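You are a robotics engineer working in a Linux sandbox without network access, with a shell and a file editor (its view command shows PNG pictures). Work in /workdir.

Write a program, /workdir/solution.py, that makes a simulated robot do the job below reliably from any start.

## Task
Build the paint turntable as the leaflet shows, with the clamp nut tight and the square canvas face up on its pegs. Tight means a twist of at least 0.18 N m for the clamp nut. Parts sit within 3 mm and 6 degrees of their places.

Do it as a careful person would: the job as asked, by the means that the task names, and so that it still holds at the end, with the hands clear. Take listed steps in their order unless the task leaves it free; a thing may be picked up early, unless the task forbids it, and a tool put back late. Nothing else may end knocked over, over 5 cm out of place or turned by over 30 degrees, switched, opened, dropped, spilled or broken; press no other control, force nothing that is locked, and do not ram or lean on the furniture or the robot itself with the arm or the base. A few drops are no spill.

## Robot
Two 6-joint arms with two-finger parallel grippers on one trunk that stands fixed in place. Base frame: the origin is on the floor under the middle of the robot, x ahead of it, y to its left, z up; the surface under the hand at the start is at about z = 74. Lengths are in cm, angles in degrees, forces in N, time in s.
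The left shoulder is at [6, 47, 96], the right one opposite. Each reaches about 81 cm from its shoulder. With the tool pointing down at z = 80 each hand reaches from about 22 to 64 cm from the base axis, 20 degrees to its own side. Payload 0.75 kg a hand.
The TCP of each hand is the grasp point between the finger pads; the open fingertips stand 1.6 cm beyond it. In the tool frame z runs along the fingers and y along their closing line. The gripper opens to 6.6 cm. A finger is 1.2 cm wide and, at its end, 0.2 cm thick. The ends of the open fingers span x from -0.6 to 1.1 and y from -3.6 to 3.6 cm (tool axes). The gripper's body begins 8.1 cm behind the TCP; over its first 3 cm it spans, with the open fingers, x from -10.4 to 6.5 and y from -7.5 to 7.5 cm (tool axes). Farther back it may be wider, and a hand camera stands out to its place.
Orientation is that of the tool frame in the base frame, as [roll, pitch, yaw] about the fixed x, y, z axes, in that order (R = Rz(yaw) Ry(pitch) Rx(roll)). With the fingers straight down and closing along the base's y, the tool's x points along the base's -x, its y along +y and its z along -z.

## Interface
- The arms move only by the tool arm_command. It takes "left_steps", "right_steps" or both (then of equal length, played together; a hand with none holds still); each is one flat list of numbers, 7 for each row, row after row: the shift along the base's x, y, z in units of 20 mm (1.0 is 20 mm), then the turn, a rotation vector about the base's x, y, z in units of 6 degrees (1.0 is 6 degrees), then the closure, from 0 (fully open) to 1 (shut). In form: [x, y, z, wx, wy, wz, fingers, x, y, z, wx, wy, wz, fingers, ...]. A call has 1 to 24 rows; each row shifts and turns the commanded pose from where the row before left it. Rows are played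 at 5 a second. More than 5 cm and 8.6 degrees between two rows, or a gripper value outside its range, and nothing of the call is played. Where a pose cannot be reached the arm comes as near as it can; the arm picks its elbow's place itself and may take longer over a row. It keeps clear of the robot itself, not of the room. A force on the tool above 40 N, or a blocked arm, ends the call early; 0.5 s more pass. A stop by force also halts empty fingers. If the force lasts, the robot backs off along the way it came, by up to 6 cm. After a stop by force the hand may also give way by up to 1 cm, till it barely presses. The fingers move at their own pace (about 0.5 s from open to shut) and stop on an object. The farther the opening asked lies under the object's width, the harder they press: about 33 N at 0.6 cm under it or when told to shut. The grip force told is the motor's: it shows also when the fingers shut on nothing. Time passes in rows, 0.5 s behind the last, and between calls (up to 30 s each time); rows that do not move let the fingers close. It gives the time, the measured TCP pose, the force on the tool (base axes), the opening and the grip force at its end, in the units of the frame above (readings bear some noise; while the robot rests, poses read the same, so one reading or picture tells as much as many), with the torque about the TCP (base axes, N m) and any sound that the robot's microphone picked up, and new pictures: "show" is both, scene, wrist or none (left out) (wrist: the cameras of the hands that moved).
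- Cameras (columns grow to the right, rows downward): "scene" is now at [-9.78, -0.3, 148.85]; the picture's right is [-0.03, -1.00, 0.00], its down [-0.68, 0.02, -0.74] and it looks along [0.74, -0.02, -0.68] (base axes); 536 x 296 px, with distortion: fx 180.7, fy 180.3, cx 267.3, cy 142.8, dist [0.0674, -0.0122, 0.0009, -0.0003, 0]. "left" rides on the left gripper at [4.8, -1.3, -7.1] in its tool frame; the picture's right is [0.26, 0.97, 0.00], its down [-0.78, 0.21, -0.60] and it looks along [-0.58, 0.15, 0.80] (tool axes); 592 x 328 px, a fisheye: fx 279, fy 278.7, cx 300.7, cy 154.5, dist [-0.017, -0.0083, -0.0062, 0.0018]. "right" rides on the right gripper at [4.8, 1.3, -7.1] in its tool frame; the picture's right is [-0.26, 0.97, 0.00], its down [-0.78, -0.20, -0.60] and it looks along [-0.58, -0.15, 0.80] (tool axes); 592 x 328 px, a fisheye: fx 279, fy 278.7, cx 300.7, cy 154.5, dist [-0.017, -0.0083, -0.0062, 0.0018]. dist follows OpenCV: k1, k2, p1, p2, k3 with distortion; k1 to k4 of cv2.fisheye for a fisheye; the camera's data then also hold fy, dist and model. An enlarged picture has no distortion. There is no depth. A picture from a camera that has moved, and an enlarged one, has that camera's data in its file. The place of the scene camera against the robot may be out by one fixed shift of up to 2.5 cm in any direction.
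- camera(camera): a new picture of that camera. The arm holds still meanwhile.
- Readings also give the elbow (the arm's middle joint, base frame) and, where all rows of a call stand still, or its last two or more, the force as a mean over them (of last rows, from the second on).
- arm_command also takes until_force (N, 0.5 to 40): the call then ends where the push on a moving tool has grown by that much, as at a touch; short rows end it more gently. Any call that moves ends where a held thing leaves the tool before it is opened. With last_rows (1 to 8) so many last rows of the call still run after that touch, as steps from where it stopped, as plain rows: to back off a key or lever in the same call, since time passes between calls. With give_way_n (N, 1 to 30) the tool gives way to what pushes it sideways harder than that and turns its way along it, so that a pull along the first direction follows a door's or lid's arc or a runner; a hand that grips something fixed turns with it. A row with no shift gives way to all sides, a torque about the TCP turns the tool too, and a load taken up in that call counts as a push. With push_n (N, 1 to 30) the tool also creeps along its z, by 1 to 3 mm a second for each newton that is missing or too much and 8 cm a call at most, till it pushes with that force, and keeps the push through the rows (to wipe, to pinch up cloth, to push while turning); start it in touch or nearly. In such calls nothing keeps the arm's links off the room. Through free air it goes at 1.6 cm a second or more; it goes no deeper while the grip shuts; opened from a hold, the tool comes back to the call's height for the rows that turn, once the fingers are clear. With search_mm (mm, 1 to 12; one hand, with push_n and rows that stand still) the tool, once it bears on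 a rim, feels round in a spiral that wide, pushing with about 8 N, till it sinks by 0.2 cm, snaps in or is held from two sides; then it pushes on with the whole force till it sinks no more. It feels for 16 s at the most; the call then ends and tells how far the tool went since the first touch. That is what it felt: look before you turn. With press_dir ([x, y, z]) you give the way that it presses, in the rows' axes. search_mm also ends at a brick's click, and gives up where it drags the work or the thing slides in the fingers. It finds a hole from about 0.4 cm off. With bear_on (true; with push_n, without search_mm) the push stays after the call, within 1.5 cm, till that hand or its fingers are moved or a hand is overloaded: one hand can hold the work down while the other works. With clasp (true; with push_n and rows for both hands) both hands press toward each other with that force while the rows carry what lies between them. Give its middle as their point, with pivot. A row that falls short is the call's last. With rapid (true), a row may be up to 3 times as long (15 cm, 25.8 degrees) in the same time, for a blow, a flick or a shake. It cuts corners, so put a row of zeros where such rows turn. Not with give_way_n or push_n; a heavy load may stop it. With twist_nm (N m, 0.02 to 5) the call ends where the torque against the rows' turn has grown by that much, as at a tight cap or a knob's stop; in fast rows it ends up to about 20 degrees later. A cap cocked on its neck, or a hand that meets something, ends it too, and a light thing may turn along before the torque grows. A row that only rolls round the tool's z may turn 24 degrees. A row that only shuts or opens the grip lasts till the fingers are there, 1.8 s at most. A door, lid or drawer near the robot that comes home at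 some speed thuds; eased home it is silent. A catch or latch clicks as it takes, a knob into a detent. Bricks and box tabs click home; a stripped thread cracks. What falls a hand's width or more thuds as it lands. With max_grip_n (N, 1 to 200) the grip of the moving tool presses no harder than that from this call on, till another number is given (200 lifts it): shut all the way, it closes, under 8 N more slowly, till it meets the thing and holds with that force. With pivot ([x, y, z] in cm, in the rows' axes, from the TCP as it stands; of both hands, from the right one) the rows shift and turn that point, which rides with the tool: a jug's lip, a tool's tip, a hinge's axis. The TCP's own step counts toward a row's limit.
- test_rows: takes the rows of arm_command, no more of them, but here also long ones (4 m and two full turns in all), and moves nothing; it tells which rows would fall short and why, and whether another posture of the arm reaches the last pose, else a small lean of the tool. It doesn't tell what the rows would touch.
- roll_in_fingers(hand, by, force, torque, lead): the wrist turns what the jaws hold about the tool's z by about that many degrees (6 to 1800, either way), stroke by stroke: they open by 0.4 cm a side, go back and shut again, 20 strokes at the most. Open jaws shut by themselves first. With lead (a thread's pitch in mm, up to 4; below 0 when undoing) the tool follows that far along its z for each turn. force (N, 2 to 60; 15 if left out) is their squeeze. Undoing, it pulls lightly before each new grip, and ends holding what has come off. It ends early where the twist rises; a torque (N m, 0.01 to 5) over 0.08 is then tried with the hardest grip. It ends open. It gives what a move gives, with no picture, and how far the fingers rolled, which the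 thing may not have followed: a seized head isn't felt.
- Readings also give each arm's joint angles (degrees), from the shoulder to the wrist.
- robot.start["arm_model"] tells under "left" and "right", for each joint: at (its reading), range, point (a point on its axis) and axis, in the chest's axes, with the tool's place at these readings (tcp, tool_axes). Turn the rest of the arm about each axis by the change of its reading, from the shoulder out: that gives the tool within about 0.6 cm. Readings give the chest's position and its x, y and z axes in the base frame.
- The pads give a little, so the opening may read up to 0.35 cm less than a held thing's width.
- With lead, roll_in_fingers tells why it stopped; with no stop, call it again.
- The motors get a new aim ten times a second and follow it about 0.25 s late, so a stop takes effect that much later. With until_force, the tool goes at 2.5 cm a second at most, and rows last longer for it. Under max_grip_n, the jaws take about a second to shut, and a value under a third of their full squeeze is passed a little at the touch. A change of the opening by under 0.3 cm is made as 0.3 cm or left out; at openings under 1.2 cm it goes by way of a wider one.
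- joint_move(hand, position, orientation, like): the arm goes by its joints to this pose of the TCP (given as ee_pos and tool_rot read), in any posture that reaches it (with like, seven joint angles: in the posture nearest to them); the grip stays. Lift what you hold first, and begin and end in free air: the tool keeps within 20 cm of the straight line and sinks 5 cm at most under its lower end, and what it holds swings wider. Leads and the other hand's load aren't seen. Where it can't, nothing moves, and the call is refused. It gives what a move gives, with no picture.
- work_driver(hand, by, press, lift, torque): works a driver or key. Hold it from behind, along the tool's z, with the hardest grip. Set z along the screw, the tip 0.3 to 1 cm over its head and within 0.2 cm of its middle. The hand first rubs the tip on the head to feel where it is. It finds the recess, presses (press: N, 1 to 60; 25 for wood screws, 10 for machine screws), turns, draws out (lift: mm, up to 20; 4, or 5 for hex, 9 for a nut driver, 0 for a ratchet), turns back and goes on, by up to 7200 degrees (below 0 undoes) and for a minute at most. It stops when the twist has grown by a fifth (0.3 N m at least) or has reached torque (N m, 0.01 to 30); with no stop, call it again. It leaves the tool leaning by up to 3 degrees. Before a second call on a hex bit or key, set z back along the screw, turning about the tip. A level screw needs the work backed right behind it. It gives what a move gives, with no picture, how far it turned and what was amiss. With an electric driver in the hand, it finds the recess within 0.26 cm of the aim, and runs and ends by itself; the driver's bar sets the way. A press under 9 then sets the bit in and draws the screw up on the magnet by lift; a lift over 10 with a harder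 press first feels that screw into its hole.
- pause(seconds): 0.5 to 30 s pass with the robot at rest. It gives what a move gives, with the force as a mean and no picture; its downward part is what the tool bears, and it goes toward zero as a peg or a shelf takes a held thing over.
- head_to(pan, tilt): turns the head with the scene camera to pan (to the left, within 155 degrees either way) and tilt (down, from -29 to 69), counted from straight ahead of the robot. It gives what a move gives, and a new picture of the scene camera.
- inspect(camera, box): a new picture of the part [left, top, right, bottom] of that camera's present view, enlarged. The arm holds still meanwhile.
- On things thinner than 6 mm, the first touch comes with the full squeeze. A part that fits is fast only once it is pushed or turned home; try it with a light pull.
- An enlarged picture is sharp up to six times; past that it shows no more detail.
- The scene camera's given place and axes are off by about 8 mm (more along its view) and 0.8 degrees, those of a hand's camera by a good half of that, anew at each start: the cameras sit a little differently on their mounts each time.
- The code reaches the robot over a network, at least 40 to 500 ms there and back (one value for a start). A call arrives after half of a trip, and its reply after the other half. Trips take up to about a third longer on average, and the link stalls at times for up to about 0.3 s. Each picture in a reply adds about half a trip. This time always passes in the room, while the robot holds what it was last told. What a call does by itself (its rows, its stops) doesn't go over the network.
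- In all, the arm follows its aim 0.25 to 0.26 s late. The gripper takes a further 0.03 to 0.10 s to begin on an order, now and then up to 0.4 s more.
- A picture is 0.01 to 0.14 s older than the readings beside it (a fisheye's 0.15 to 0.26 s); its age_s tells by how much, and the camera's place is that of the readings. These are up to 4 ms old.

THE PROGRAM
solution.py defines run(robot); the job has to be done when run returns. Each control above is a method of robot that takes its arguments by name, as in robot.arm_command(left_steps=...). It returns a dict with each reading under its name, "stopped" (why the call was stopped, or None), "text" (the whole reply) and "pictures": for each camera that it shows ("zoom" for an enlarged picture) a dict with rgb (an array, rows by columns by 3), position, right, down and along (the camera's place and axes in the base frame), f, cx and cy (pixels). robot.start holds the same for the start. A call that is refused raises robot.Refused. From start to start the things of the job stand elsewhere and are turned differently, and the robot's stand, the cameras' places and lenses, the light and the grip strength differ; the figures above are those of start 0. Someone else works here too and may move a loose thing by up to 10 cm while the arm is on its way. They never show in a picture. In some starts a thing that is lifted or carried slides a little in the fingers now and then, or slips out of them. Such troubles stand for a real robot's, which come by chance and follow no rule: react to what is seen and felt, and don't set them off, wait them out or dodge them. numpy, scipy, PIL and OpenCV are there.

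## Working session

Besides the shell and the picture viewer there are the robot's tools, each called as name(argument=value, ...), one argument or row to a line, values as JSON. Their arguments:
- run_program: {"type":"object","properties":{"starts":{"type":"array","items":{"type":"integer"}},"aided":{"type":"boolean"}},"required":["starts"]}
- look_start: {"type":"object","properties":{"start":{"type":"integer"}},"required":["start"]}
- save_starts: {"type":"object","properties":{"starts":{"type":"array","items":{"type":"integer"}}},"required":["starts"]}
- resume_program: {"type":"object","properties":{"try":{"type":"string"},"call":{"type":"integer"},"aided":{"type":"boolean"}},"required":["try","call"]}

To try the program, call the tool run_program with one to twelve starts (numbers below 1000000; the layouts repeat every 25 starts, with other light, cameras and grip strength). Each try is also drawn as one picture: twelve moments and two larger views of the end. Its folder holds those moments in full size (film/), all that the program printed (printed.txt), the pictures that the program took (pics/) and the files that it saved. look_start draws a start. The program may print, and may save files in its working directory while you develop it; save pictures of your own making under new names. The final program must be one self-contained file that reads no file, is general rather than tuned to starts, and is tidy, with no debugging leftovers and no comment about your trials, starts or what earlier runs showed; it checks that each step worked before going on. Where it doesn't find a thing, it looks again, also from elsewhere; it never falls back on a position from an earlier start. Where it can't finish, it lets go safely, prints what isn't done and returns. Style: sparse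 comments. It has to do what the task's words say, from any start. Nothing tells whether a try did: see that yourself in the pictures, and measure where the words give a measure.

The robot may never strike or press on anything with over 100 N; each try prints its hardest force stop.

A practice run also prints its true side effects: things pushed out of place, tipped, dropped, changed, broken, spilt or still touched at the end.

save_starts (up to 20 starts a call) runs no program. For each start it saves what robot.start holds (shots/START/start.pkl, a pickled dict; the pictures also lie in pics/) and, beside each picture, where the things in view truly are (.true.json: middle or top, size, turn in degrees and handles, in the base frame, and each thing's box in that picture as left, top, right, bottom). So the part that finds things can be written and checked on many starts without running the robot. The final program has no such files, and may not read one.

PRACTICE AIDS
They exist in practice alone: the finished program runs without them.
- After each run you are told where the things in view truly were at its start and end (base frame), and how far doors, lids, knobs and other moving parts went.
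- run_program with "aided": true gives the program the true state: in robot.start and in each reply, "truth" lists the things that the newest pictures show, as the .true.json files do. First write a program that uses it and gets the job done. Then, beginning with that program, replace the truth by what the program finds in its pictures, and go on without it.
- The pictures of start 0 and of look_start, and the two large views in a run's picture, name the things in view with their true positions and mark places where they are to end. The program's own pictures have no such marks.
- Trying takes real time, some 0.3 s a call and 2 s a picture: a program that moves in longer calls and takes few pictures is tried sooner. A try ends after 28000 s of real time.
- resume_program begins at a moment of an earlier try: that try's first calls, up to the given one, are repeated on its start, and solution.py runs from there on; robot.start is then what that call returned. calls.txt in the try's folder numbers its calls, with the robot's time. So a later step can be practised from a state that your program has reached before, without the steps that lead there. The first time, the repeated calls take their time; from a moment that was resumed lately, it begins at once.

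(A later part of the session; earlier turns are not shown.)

```bash
cd /workdir && wc -l src/*.py && python -c "import dev; print('ok')" && cat src/a_geom.py src/b_solid.py
```

```text
   108 src/a_geom.py
   169 src/b_solid.py
   200 src/c_models.py
   165 src/d_vision.py
   146 src/d_wfind.py
   212 src/e_arm.py
   105 src/f_hand.py
   211 src/g_bench.py
   298 src/h_handle.py
   238 src/i_build.py
   113 src/j_nut.py
    72 src/k_panels.py
   132 src/l_job.py
  2169 total
ok
"""Builds the paint turntable. Lengths are in cm, angles in radians unless named otherwise."""
import collections
import copy
import itertools

import cv2
import numpy as np
from scipy.optimize import least_squares
from scipy.spatial import ConvexHull
from scipy.spatial.transform import Rotation

DEG = np.pi / 180
EX, EY, EZ = np.eye(3)
TABLE, BOARD = 74.0, 74.9


class Trouble(Exception):
    """A step did not work."""


# ---------------------------------------------------------------- rigid motions

def unit(v):
    v = np.asarray(v, float)
    return v / np.maximum(np.linalg.norm(v, axis=-1, keepdims=True), 1e-12)


def turn(vector):
    return cv2.Rodrigues(np.asarray(vector, float))[0]


def rotvec(R):
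    return Rotation.from_matrix(R).as_rotvec()


def pose(p=(0, 0, 0), R=None):
    T = np.eye(4)
    T[:3, 3] = p
    if R is not None:
        T[:3, :3] = R
    return T


def inv(T):
    return pose(-T[:3, :3].T @ T[:3, 3], T[:3, :3].T)


def apply(T, points):
    return np.asarray(points, float) @ T[:3, :3].T + T[:3, 3]


def spin(angle):
    return pose(R=turn(EZ * angle))


def shifted(T, d):
    return pose(T[:3, 3] + d, T[:3, :3])


def nudged(T, x):
    return pose(T[:3, 3] + x[:3], turn(x[3:]) @ T[:3, :3])


def offset(T, origin):
    """The shift and turn that lead from origin to T."""
    return np.r_[T[:3, 3] - origin[:3, 3], rotvec(T[:3, :3] @ origin[:3, :3].T)]


def play(pivot, T, sigma):
    """The covariance of T when it may shift along and turn about the axes of the pose `pivot` by sigma."""
    R = pivot[:3, :3]
    A = np.block([[R, np.cross(R.T, T[:3, 3] - pivot[:3, 3]).T], [0 * R, R]])
    return A @ np.diag(np.square(sigma)) @ A.T


def swing(a, b):
    """The shortest turn that lays direction a on direction b."""
    axis = np.cross(a, b)
    if np.linalg.norm(axis) < 1e-9:
        axis = np.cross(a, EX if abs(a[0]) < 0.9 else EY)
    return turn(unit(axis) * angle_between(a, b))


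def angle_between(a, b):
    return np.arccos(np.clip(unit(a) @ unit(b), -1, 1))


def heading(v):
    return np.arctan2(v[1], v[0])


def flat(angle):
    return np.array([np.cos(angle), np.sin(angle), 0.0])


def wrap(angle, period=2 * np.pi):
    return (angle + period / 2) % period - period / 2


def level(T, z):
    return pose([T[0, 3], T[1, 3], z], turn(EZ * heading(T[:3, 0])))


def tool_axes(yaw, lean):
    """Fingers down, then leaning by `lean` toward the heading `yaw`; the closing line stays level."""
    return turn(EZ * yaw) @ turn(EY * (np.pi - lean))


# ---------------------------------------------------------------- solids and their outlines

def segment(a, b, step):
    a, b = np.asarray(a, float), np.asarray(b, float)
    n = max(2, int(np.linalg.norm(b - a) / step))
    return np.c_[a + np.outer((np.arange(n) + 0.5) / n, b - a), np.tile(unit(b - a), (n, 1))]


def circle(centre, radius, step):
    n = max(12, int(2 * np.pi * radius / step))
    c, s = np.cos(np.arange(n) * 2 * np.pi / n), np.sin(np.arange(n) * 2 * np.pi / n)
    return np.c_[centre + radius * np.c_[c, s, 0 * c], -s, c, 0 * c]


def loop(corners, step):
    return np.vstack([segment(a, b, step) for a, b in zip(corners, np.roll(corners, 1, 0))])


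def moved(T, edges):
    return np.c_[apply(T, edges[:, :3]), edges[:, 3:] @ T[:3, :3].T]


def slab(start, way, lo, hi):
    way = np.where(np.abs(way) < 1e-9, 1e-9, way)
    a, b = (lo - start) / way, (hi - start) / way
    return np.minimum(a, b), np.maximum(a, b)


class Block:
    def __init__(self, a, b):
        self.lo, self.hi = np.minimum(a, b).astype(float), np.maximum(a, b).astype(float)
        self.corners = np.array(list(itertools.product(*zip(self.lo, self.hi))))

    def edges(self, eye, step):
        return np.vstack([segment(self.corners[i], self.corners[i | k], step)
                          for i in range(8) for k in (1, 2, 4) if not i & k])

    def hides(self, points, eye):
        near, far = slab(points, eye - points, self.lo + 0.01, self.hi - 0.01)
        return np.maximum(near.max(1), 0) < np.minimum(far.min(1), 1)

    def distance(self, points):
        d = np.maximum(self.lo - points, points - self.hi)
        return np.linalg.norm(np.maximum(d, 0), axis=1) + np.minimum(d.max(1), 0)


class Round:
    """An upright cylinder or cone, which can be seen through where it has a bore."""

    def __init__(self, z0, z1, radius, top_radius=None, bore=0.0, chamfer=0.0):
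        self.z, self.r, self.bore, self.chamfer = (z0, z1), (radius, top_radius or radius), bore, chamfer
        self.corners = np.vstack([circle(EZ * z, r, 0.5)[:, :3] for z, r in zip(self.z, self.r)])

    def edges(self, eye, step):
        out = [circle(EZ * z, r, step) for z, r in zip(self.z, self.r)]
        here = self.r[0] + (self.r[1] - self.r[0]) * (eye[2] - self.z[0]) / (self.z[1] - self.z[0])
        if abs(here) < np.hypot(*eye[:2]):
            for side in (-1, 1):
                out_way = flat(heading(eye) + side * np.arccos(here / np.hypot(*eye[:2])))
                out.append(segment(*[out_way * r + EZ * z for z, r in zip(self.z, self.r)], step))
        return np.vstack(out)

    def hides(self, points, eye):
        way = eye - points
        a = np.maximum((way[:, :2] ** 2).sum(1), 1e-9)
        b = (way[:, :2] * points[:, :2]).sum(1)
        disc = b * b - a * ((points[:, :2] ** 2).sum(1) - (min(self.r) - 0.01) ** 2)
        root = np.sqrt(np.maximum(disc, 0))
        near, far = slab(points[:, 2], way[:, 2], self.z[0] + 0.01, self.z[1] - 0.01)
        near, far = np.maximum(np.maximum(near, (-b - root) / a), 0), np.minimum(np.minimum(far, (root - b) / a), 1)
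        if not self.bore:
            return near < far
        widest = np.maximum(*[np.linalg.norm(points[:, :2] + way[:, :2] * t[:, None], axis=1) for t in (near, far)])
        return (near < far) & (widest > self.bore + self.chamfer)

    def distance(self, points):
        d = np.c_[np.hypot(points[:, 0], points[:, 1]) - max(self.r),
                  np.maximum(self.z[0] - points[:, 2], points[:, 2] - self.z[1])]
        return np.linalg.norm(np.maximum(d, 0), axis=1) + np.minimum(d.max(1), 0)


class Hull:
    """A convex body; with `sharp` its creases count as outline, else only its silhouette."""

    def __init__(self, corners, sharp=False):
        self.corners, self.sharp = np.asarray(corners, float), sharp
        self.hull = ConvexHull(self.corners)

    def edges(self, eye, step):
        planes, beside = self.hull.equations, self.hull.neighbors
        facing = planes @ np.r_[eye, 1] > 0
        crease = (planes[:, None, :3] * planes[beside, :3]).sum(2) < 0.99
        drawn = ~facing[beside] | (self.sharp & crease & (beside > np.arange(len(planes))[:, None]))
        return np.vstack([segment(*self.corners[np.delete(self.hull.simplices[i], k)], step)
                          for i, k in np.argwhere(drawn & facing[:, None])] + [np.zeros((0, 6))])

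    def hides(self, points, eye):
        planes = self.hull.equations
        out, rate = points @ planes[:, :3].T + planes[:, 3] + 0.01, (eye - points) @ planes[:, :3].T
        at = -out / np.where(np.abs(rate) < 1e-9, 1e-9, rate)
        return np.where(rate < 0, at, 0).max(1).clip(0) < np.where(rate >= 0, at, 1).min(1).clip(None, 1)

    def distance(self, points):
        return (points @ self.hull.equations[:, :3].T + self.hull.equations[:, 3]).max(1)


class Solid:
    """Blocks and rounds that make one body, with further lines drawn on its faces."""

    def __init__(self, pieces, marks=(), step=0.15):
        self.pieces, self.marks, self.step = pieces, list(marks), step
        corners = np.vstack([p.corners for p in pieces])
        self.bounds = Block(corners.min(0), corners.max(0))

    def edges(self, eye):
        found = np.vstack([p.edges(eye, self.step) for p in self.pieces] + self.marks)
        return found[~self.hides(found[:, :3], eye)]

    def hides(self, points, eye):
        hidden = self.bounds.hides(points, eye)
        if len(self.pieces) > 1 or not isinstance(self.pieces[0], Block):
            hidden[hidden] = np.any([p.hides(points[hidden], eye) for p in self.pieces], axis=0)
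        return hidden

    def distance(self, points):
        found = self.bounds.distance(points)
        near = found < 2
        if near.any():
            found[near] = np.min([p.distance(points[near]) for p in self.pieces], axis=0)
        return found

    def cloud(self, step):
        return np.vstack([p.corners for p in self.pieces] + [p.edges(EZ, step)[:, :3] for p in self.pieces])


class Squashed:
    """A solid pressed together along its y."""

    def __init__(self, solid, share):
        self.solid, self.scale = solid, np.array([1, share, 1])

    def edges(self, eye):
        return self.solid.edges(eye / self.scale) * np.tile(self.scale, 2)


class Group:
    """Solids at given poses that are seen as one body."""

    def __init__(self, members):
        self.members = members

    def edges(self, eye):
        out = []
        for i, (solid, T) in enumerate(self.members):
            found = moved(T, solid.edges(apply(inv(T), eye)))
            out.append(found[~Group(self.members[:i] + self.members[i + 1:]).hides(found[:, :3], eye)])
        return np.vstack(out)

    def hides(self, points, eye):
        hidden = np.zeros(len(points), bool)
        for solid, T in self.members:
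            back = inv(T)
            hidden |= solid.hides(apply(back, points), apply(back, eye))
        return hidden

    def distance(self, points):
        return np.min([solid.distance(apply(inv(T), points)) for solid, T in self.members], axis=0)
```

```bash
cd /workdir && cat src/c_models.py src/d_vision.py
```

```text
# ---------------------------------------------------------------- the kit's parts and the gripper

PLATE, POST, BOSS, HUB_SEAT, SPINDLE, SLOT = 1.2, 4.0, 1.8, 2.8, 4.6, 12.8


def post_model():
    cheeks = [Hull([np.r_[(u, SLOT + side * v)[::way], z] for u in (9.8, 12.2)
                    for v, z in ((0.59, PLATE), (0.59, POST), (0.385, POST), (0.18, POST - 0.2), (0.18, PLATE))], True)
              for side in (-1, 1) for way in (-1, 1)]
    return Solid([Block((12.21, 12.21, PLATE), (13.39, 13.39, POST))] + cheeks, step=0.25)


def finger_corners(gap, side):
    blade = [(-0.306, 0, 1.7), (0.7, 0, 1.7), (-0.289, 0.181, 1.7), (0.683, 0.181, 1.7),
             (-2.342, 0.567, -4), (1.3, 0.567, -4), (1.825, 2.694, -4), (-1.5, 2.694, -4)]
    root = [(x, u, z) for x, z in ((1.5, -3.5), (2.1, -4.0), (2.2, -8), (-3.3, -8), (-2.3, -3.8)) for u in (0.5, 2.9)]
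    return [(np.array(piece) + [0, gap / 2 - 0.01, 0]) * [1, side, 1] for piece in (blade, root)]


class Fingers(Solid):
    """Both fingers in the tool's frame; only the blades' clean edges count as outline."""

    def __init__(self, gap):
        super().__init__([Hull(finger_corners(gap, side)[0]) for side in (-1, 1)], step=0.07)

    def edges(self, eye):
        found = super().edges(eye)
        return found[(found[:, 2] > -1.8) | ((found[:, 0] < 0) & (found[:, 2] > -3.9))]


PLATE_MODEL = Solid([Block((-14.47, -14.47, 0.3), (14.47, 14.47, PLATE - 0.03))], step=0.25)
SPINDLE_MODEL = Solid([Round(PLATE, 1.66, 2.2), Round(1.66, BOSS, 2.2, 2.06), Round(BOSS, 4.4, 0.6), Round(4.4, SPINDLE, 0.6, 0.46)], step=0.12)
POST_MODEL = post_model()
BASE = Group([(PLATE_MODEL, pose()), (SPINDLE_MODEL, pose())] + [(POST_MODEL, spin(k * np.pi / 2)) for k in range(4)])


FINE_STEP = 0.09
ARM_HALF, ARM_HEIGHT, PEG_HOLE, PIN, SHOULDER = 8.8, 1.2, 6.4, 1.05, 3.28
FLANGE, SQUARE, STUD = 2.5, 3.65, 5.3
WALL_HALF, WALL_HEIGHT, CANVAS_HALF, CANVAS_HEIGHT = 11.95, 11.0, 7.6, 1.66


def square(half, z):
    return loop([(half, half, z), (half, -half, z), (-half, -half, z), (-half, half, z)], FINE_STEP)


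def ring_model(height, radius, bevel, bore, chamfer):
    rims = [circle(EZ * z, r, 0.05) for z, r in ((chamfer, bore), (height - chamfer, bore), (height, bore + chamfer))]
    body = Round(0, height - bevel, radius, radius, bore, chamfer)
    return Solid([body, Round(height - bevel, height, radius, radius - bevel, bore + chamfer)], rims, 0.07)


def arm_model(z0, z1):
    ends = [Block((side * 1.24, -1.2, 0), (side * ARM_HALF, 1.2, ARM_HEIGHT - 0.02)) for side in (-1, 1)]
    holes = [circle([x, 0, z], 0.416, FINE_STEP) for x in (-PEG_HOLE, PEG_HOLE) for z in (0, ARM_HEIGHT - 0.02)]
    return Solid(ends + [Block((-1.24, -1.2, z0), (1.24, 1.2, z1))], holes + [square(0.63, z0), square(0.63, z1)], 0.2)


BEARING_MODEL = ring_model(1.0, 1.6, 0.07, 0.635, 0.105)
WASHER_MODEL = ring_model(0.49, 1.4, 0.05, 0.43, 0.06)
NUT_MODEL = Solid([Round(0, 1.28, 1.53, 1.53, 0.42, 0.01)], [circle(EZ * z, 0.42, 0.04) for z in (0, 1.28)], 0.07)
HUB_MODEL = Solid([Round(0, 1.95, 1.5), Round(1.95, FLANGE, 2.4), Round(SQUARE, 5.13, 0.375), Round(5.13, STUD, 0.375, 0.26)],
                  step=FINE_STEP)
SQUARE_MODEL = Solid([Hull([(x * half, y * half, z) for half, z in ((0.6, FLANGE), (0.6, 3.53), (0.49, SQUARE))
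                            for x in (-1, 1) for y in (-1, 1)], True)], step=0.05)
PEG_MODEL = Solid([Round(0, PIN, 0.38), Round(PIN, SHOULDER, 1.16), Round(SHOULDER, 3.76, 0.4), Round(3.76, 4.3, 0.4, 0.15)],
                  step=FINE_STEP)
YELLOW_MODEL, BLUE_MODEL = arm_model(0, 0.575), arm_model(0.605, ARM_HEIGHT - 0.02)
WALL_MODEL = Solid([Block((-WALL_HALF, -0.15, 0), (WALL_HALF, 0.15, WALL_HEIGHT))], step=0.3)
CANVAS_MODEL = Solid([Block((-CANVAS_HALF, -CANVAS_HALF, 0), (CANVAS_HALF, CANVAS_HALF, CANVAS_HEIGHT))],
                     [square(5.2, 0)[::3]], 0.3)
BOARD_MODEL = Solid([Block((-17, -44, TABLE - BOARD), (17, 44, 0))], step=0.6)
LEAFLET_MODEL = Solid([Hull([(x, y, z) for x, z in ((0, 0), (14.4, 26.3), (14.4, 0)) for y in (-21.5, 21.5)])], step=0.7)
PLATFORM_MODEL = Solid([Block((-25, -61, 70), (17.8, 61, 83.4))])
TABLE_MODEL = Solid([Block((18, -150, 0), (150, 150, TABLE))])
SIDE_WALL_MODEL = Solid([Block((-150, -150, -50), (150, -59, 150))])
HOLDER_MODEL = Solid([Round(0, 1.2, 1.25)])
RACKED_WALLS = [pose([0, -17.9 - 4.5 * k, 0]) for k in range(4)]
RACKED_CANVAS = pose([0, -38.43, CANVAS_HALF], turn(-EX * np.pi / 2))
STATION = Group([(BASE, pose()), (BOARD_MODEL, pose()), (CANVAS_MODEL, RACKED_CANVAS)] + [(WALL_MODEL, T) for T in RACKED_WALLS])
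COARSE_STATION = Group([(Solid(PLATE_MODEL.pieces, step=0.6), pose()), (BOARD_MODEL, pose()), (Solid(SPINDLE_MODEL.pieces, step=0.4), pose())]
                       + [(Solid([Block((9.8, 12.2, PLATE), (13.4, 13.4, POST)), Block((12.2, 9.8, PLATE), (13.4, 12.2, POST))], step=0.6),
                           spin(k * np.pi / 2)) for k in range(4)]
                       + [(Solid(WALL_MODEL.pieces, step=1.5), T) for T in RACKED_WALLS])


def ramp(value, zero, one):
    return np.clip((value - zero) / (one - zero), 0, 1)


# Colours go by log ratios: red to green, blue to green, and brightness to that of the wood.
COLOURS = {
    "yellow": lambda r, b, light: ramp(b, -0.42, -0.6) * ramp(r, -0.03, 0.05) * ramp(r, 0.55, 0.4),
    "blue": lambda r, b, light: ramp(r, -0.1, -0.22) * ramp(b, 0.14, 0.26),
    "red": lambda r, b, light: ramp(r, 0.3, 0.48) * ramp(b, -0.36, -0.2) * ramp(b, 0.3, 0.15),
    "dark": lambda r, b, light: ramp(r - b + 0.25 * (light + 0.6).clip(-1, 0), 0.34, 0.18) * ramp(r, -0.16, -0.07) * ramp(light, -0.15, -0.45),
    "metal": lambda r, b, light: ramp(r - b, 0.27, 0.13) * ramp(r, -0.15, -0.07) * (0.5 + 0.5 * ramp(light, -0.7, -0.3)),
}


FINGERTIP = np.array([0.2, 0, 1.7])
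PAD = np.array([(x, 0, z) for z in np.linspace(0.3, 1.7, 15) for x in np.linspace(0.36 * z - 0.91, 0.88 - 0.105 * z, 9)])


def grasp(lean, low, high, floor, along=0.0):
    """A tool pose in a part's frame: the pads bear between the heights low and high, the tips stay above floor."""
    R = tool_axes(0, lean * DEG)
    pad = PAD @ R.T
    z = max(floor - pad[:, 2].min(), (low + high) / 2 - pad[:, 2].mean())
    bearing = pad[np.abs(z + pad[:, 2] - (low + high) / 2) < (high - low) / 2]
    return pose([along - bearing[:, 0].mean(), 0, z], R)


class Kind:
    """A sort of part. Its origin is the middle of its underside as built in.

    It looks the same after 1/`fold` of a turn (0: after any), lies still at the tilts `rests`,
    and is held across `width` by any of `grasps`.
    """

    def __init__(self, name, solid, width, grasps, colour=None, fold=0, rests=(0,), count=1):
        self.name, self.solid, self.width, self.grasps = name, solid, width, grasps
        self.colour, self.fold, self.count = colour, fold, count
        self.middle = (solid.bounds.lo + solid.bounds.hi) / 2
        self.radius = solid.bounds.hi[0]
        self.long = self.radius > 5
        self.lever = (3, 3, 3) if colour else (0.7 * self.radius, 0.7 * self.radius, self.radius)
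        self.cloud = solid.cloud(0.8)
        self.feet = np.outer([-1, 1], EX) * self.radius * (width < 1)
        self.turns = [spin(a) for a in np.linspace(0, 2 * np.pi, fold or 24, endpoint=False)]
        headings = np.arange(0, 180, 5) if self.long else np.arange(0, 360, 20)
        self.rests = [turn(EZ * a * DEG) @ turn(EX * tilt * DEG) for tilt in rests for a in (headings if tilt or self.long else [0])]

    def nearest(self, goal, T):
        """Of the poses that look like goal, the one closest to T."""
        if not self.fold:
            return pose(goal[:3, 3], swing(T[:3, 2], goal[:3, 2]) @ T[:3, :3])
        return min((goal @ S for S in self.turns), key=lambda G: np.linalg.norm(offset(G, T)[3:]))


LEANS = range(-30, 51, 8)
ARM_GRASPS = [grasp(lean, 0, ARM_HEIGHT, 0.18, along) for lean in LEANS for along in (-4.5, -2.9, 2.9, 4.5)]


def crooked_grasp(lean, along, roll, yaw, bite):
    """A grip that is rolled and turned against an arm's sides and reaches `bite` past the edge that it meets."""
    centre = pose([along, 0, ARM_HEIGHT / 2])
    edge = ARM_HEIGHT / 2 * (1 + np.cos(roll * DEG)) - 1.2 * abs(np.sin(roll * DEG))
    askew = centre @ pose(R=turn(EX * roll * DEG) @ turn(EZ * yaw * DEG)) @ inv(centre)
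    cost = abs(roll) / 20 + abs(yaw) / 20 + abs(along) / 6 + 0.5 / bite
    return cost, askew @ grasp(lean, edge - bite, edge, edge - bite, along)


CROOKED_GRASPS = [crooked_grasp(*values) for values in itertools.product(
    (-20, 0, 20, 34, 46), (-7.6, -4.2, 4.2, 7.6), (-27, -13, 0, 13, 27), (-20, -10, 0, 10, 20), (0.2, 0.4, 0.8))]
EDGE_GRASPS = [pose(CANVAS_HEIGHT / 2 * EZ, turn(EX * side * np.pi / 2)) @ grasp(lean, 5.6, 7.2, 0, along)
               for lean in range(-40, 41, 10) for along in (-2, 0, 2) for side in (-1, 1)]
BEARING = Kind("thrust bearing", BEARING_MODEL, 3.2, [grasp(lean, 0, 1.0, 0.18) for lean in LEANS], "yellow")
HUB = Kind("hub", HUB_MODEL, 4.8, [grasp(lean, 1.95, FLANGE, 0.5) for lean in range(-62, 71, 8)], "metal", rests=(0, 65.3, 127))
YELLOW = Kind("yellow arm", YELLOW_MODEL, 2.4, ARM_GRASPS, "yellow", 2)
BLUE = Kind("blue arm", BLUE_MODEL, 2.4, ARM_GRASPS, "blue", 2)
WASHER = Kind("washer", WASHER_MODEL, 2.8, [grasp(lean, 0, 0.5, 0.06) for lean in LEANS], "dark")
NUT = Kind("clamp nut", NUT_MODEL, 3.2, [grasp(lean, 0, 1.3, 0.25) for lean in LEANS], "red")
PEG = Kind("peg", PEG_MODEL, 2.32, [grasp(lean, 1.4, SHOULDER, 1.4) for lean in range(-46, 100, 8)], "dark", rests=(0, 90), count=4)
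CANVAS = Kind("canvas", CANVAS_MODEL, CANVAS_HEIGHT, EDGE_GRASPS, fold=4)
WALL = Kind("wall", WALL_MODEL, 0.3, [grasp(lean, 9.4, 10.8, 0, along) for lean in range(-32, 41, 8) for along in (-3, 0)],
            fold=2, count=4)
LOOSE = (BEARING, HUB, YELLOW, BLUE, WASHER, NUT, PEG)


class Thing:
    def __init__(self, kind, T, score=1.0):
        self.kind, self.T, self.score = kind, T, score

    @property
    def middle(self):
        return apply(self.T, self.kind.middle)




class Seat:
    """Where a part belongs, on the turntable or on the base.

    So far above the seat the part may first touch (`entry`), has to be in line (`catch`), is known to be in (`safe`),
    and is best let go (`rest`).
    """

    def __init__(self, kind, T, entry, catch, safe, rest=0.0, turning=True):
        self.kind, self.T, self.turning = kind, T, turning
        self.entry, self.catch, self.safe, self.rest = entry, catch, safe, rest


BEARING_SEAT = Seat(BEARING, pose(EZ * BOSS), 2.8, 2.8, 2.68, 2.3, False)
HUB_PLACE = Seat(HUB, pose(EZ * HUB_SEAT), 1.8, 1.8, 1.0, turning=False)
YELLOW_SEATS = [Seat(YELLOW, pose(EZ * FLANGE) @ spin(k * np.pi / 2), 2.8, 1.15, 0.7) for k in range(2)]
BLUE_SEAT = Seat(BLUE, pose(EZ * FLANGE) @ spin(np.pi / 2), 2.2, 0.58, 0.3)
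WASHER_SEAT = Seat(WASHER, pose(EZ * (FLANGE + ARM_HEIGHT)), 1.6, 1.6, 1.1)
NUT_SEAT = Seat(NUT, pose(EZ * (FLANGE + ARM_HEIGHT + 0.5)), 1.1, 1.1, 1.0, 0.6)
PEG_SEATS = [Seat(PEG, spin(k * np.pi / 2) @ pose([PEG_HOLE, 0, FLANGE + ARM_HEIGHT - PIN]), PIN, PIN, 0.88, 0.25) for k in range(4)]
# ---------------------------------------------------------------- pictures and outline fitting

class View:
    """A picture; T is the camera's pose as far as it is known, `blind` marks pixels not to be used."""

    def __init__(self, picture):
        self.rgb = np.asarray(picture["rgb"])
        tone = np.float32(255) * (self.rgb.astype(np.float32) / 255) ** np.float32(0.7)
        self.tone = cv2.GaussianBlur(tone, (0, 0), 0.8)
        axes = np.array([picture["right"], picture["down"], picture["along"]], float).T
        self.T = pose(picture["position"], turn(rotvec(axes)))
        self.f = np.array([picture["f"], picture.get("fy", picture["f"])], float)
        self.centre = np.array([picture["cx"], picture["cy"]], float)
        self.model, self.dist = picture.get("model"), picture.get("dist")
        self.height, self.width = self.rgb.shape[:2]
        self.maps, self.body, self.screen, self.whole = {}, None, None, self
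        self.blind = np.zeros((self.height, self.width), np.uint8)
        if self.model == "fisheye":
            self.centre -= 0.5
            v, u = np.mgrid[:self.height, :self.width]
            self.blind[np.hypot(u - self.width / 2, v - self.height / 2) > 0.48 * self.width] = 1

    def project(self, P):
        """Pixels of points given in the camera's axes."""
        if self.model == "fisheye":
            r = np.maximum(np.hypot(P[..., 0], P[..., 1]), 1e-9)
            t = np.minimum(np.arctan2(r, P[..., 2]), 1.35)
            k, s = self.dist, t * t
            xy = P[..., :2] * (t * (1 + s * (k[0] + s * (k[1] + s * (k[2] + s * k[3])))) / r)[..., None]
        else:
            xy = P[..., :2] / np.maximum(P[..., 2:], 1e-3)
            if self.model:
                s = np.minimum((xy ** 2).sum(-1, keepdims=True), 3.5)
                xy = xy * (1 + s * (self.dist[0] + s * self.dist[1]))
        return self.centre + self.f * xy

    def pixels(self, points):
        return self.project(apply(inv(self.T), points))

    def usable(self, uv, margin=2):
        inside = ((uv >= margin) & (uv <= [self.width - 1 - margin, self.height - 1 - margin])).all(-1)
        at = np.where(inside[..., None], np.rint(uv), 0).astype(int)
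        return inside & (self.blind[at[..., 1], at[..., 0]] == 0)

    def sample(self, image, uv):
        uv = uv.astype(np.float32)
        return cv2.remap(image, uv[..., 0], uv[..., 1], cv2.INTER_LINEAR, borderMode=cv2.BORDER_REPLICATE)


class Trace:
    """A body's outline laid over a picture, with the picture's edges found across it."""

    def __init__(self, view, body, T, reach, screen=None):
        eye = view.T[:3, 3]
        edges = body.edges(apply(inv(T), eye))
        world = moved(T, edges)
        self.all = len(edges)
        uv = view.pixels(world[:, :3])
        keep = view.usable(uv) & ((world[:, :3] - eye) @ view.T[:3, 2] > 1)
        for other in filter(None, (screen, view.screen)):
            keep &= ~other.hides(world[:, :3], eye)
        self.view, self.local, world, self.uv = view, edges[keep, :3], world[keep], uv[keep]
        along = unit(view.pixels(world[:, :3] + 0.01 * world[:, 3:]) - self.uv)
        self.normal = along[:, ::-1] * [1, -1]
        self.shift, self.strength = np.zeros((2, len(along), 4))
        if len(along):
            self.find_edges(along, reach)

    def find_edges(self, along, reach):
        ticks = np.arange(-reach - 2, reach + 3)
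        line = self.uv[:, None] + self.normal[:, None] * ticks[:, None]
        colour = sum(self.view.sample(self.view.tone, line + k * along[:, None]) for k in (-1.5, 0, 1.5)) / 3
        slope = np.linalg.norm(colour[:, 2:] - colour[:, :-2], axis=2) / 2
        a, b, c = slope[:, :-2], slope[:, 1:-1], slope[:, 2:]
        peak = np.where((b > a) & (b >= c) & self.view.usable(line[:, 2:-2], 0), b, 0)
        where = ticks[2:-2] + 0.5 * (a - c) / np.minimum(a - 2 * b + c, -1e-6)
        best = np.argsort(-peak, axis=1)[:, :4]
        self.shift = np.take_along_axis(where, best, 1)
        peak = np.maximum(np.take_along_axis(peak, best, 1) - 1.0, 0)
        self.strength = peak ** 2 / (peak ** 2 + 9.0)

    def across(self, T):
        return ((self.view.pixels(apply(T, self.local)) - self.uv) * self.normal).sum(1)

    def misses(self, T, spread):
        """For each point the distance to its likeliest edge, and how well that edge matches."""
        gap = self.shift - self.across(T)[:, None]
        match = self.strength * np.exp(-0.5 * (gap / spread) ** 2)
        best = match.argmax(1)[:, None]
        return np.take_along_axis(gap, best, 1)[:, 0], np.take_along_axis(match, best, 1)[:, 0]

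    def slopes(self, T):
        now = self.across(T)
        return np.array([self.across(nudged(T, x)) - now for x in np.eye(6) * 1e-4]).T * 1e4


class Fit:
    """The pose T at which a body's outline best matches the pictures, held near `prior` by `sigma`."""

    def __init__(self, views, body, start, sigma, reaches=(10, 4), prior=None, screen=None):
        self.T, self.score, self.count, self.seen = start, 0.0, 0, 0.0
        prior = start if prior is None else prior
        sigma = np.asarray(sigma, float)
        held = np.diag(1 / sigma ** 2) if sigma.ndim == 1 else np.linalg.inv(sigma)
        self.cov = np.linalg.inv(held)
        for reach in reaches:
            traces = [Trace(view, view.body or body, self.T, reach, screen) for view in views]
            whole = sum(t.all for t in traces)
            traces = [t for t in traces if len(t.uv)]
            if sum(len(t.uv) for t in traces) < 12:
                self.score, self.count = 0.0, 0
                return
            J = np.vstack([t.slopes(self.T) for t in traces])
            for spread in np.maximum(reach * np.array([0.6, 0.5, 0.4, 0.3, 0.25, 0.2]), 0.8):
                miss, match = np.hstack([t.misses(self.T, spread) for t in traces])
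                weight = match / (2 * spread) ** 2
                normal = J.T @ (J * weight[:, None]) + held
                self.T = nudged(self.T, np.linalg.solve(normal, J.T @ (weight * miss) - held @ offset(self.T, prior)))
        self.cov = np.linalg.inv(normal)
        match = np.hstack([t.misses(self.T, 1.0)[1] for t in traces])
        self.score, self.count, self.seen = match.mean(), len(match), len(match) / whole


def edge_maps(view, slack):
    """For eight directions, how clearly an edge runs across that direction near each pixel."""
    if slack not in view.maps:
        gx, gy = (cv2.Sobel(view.tone, cv2.CV_32F, a, 1 - a, ksize=3) / 8 for a in (1, 0))
        xx, xy, yy = (cv2.blur((a * b).sum(2), (3, 3)) for a, b in ((gx, gx), (gx, gy), (gy, gy)))
        disc = cv2.getStructuringElement(cv2.MORPH_ELLIPSE, (2 * slack + 1,) * 2)
        maps = []
        for k in range(8):
            c, s = np.float32(np.cos(k * np.pi / 4)), np.float32(np.sin(k * np.pi / 4))
            aligned = np.maximum((xx - yy) * c + 2 * xy * s - 0.6 * (xx + yy), 0) * 2.5
            clear = aligned / (aligned + 25)
            maps.append(0.7 * cv2.dilate(clear, disc) + 0.3 * cv2.blur(clear, (slack + 1 | 1,) * 2))
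        view.maps[slack] = np.where(view.blind, 0.25, np.array(maps))
    return view.maps[slack]


def search(view, body, poses, shifts, slack, keep=3, screen=None):
    """The best few of `poses` moved by any of `shifts`, by how much of the outline falls on edges."""
    maps, eye, found = edge_maps(view, slack), view.T[:3, 3], []
    for T in poses:
        world = moved(T, body.edges(apply(inv(T), eye)))
        for other in filter(None, (screen, view.screen)):
            world = world[~other.hides(world[:, :3], eye)]
        world = world[::len(world) // 150 + 1]
        if not len(world):
            continue
        along = view.pixels(world[:, :3] + 0.01 * world[:, 3:]) - view.pixels(world[:, :3])
        bins = np.rint(np.arctan2(-along[:, 0], along[:, 1]) / (np.pi / 8)).astype(int) % 8
        uv = np.rint(view.pixels(world[None, :, :3] + shifts[:, None])).astype(int)
        at = np.clip(uv, 0, [view.width - 1, view.height - 1])
        score = np.where((at == uv).all(2), maps[bins, at[..., 1], at[..., 0]], 0.2).mean(1)
        for _ in range(keep):
            best = score.argmax()
            found.append((score[best], shifted(T, shifts[best])))
            score[np.abs(uv[:, ::8] - uv[best, ::8]).mean((1, 2)) < slack] = 0
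    return [T for _, T in sorted(found, key=lambda item: -item[0])[:keep]]


def lattice(step, *halves):
    return np.array(list(itertools.product(*[step * np.arange(-int(h / step), int(h / step) + 1) for h in halves])))
```

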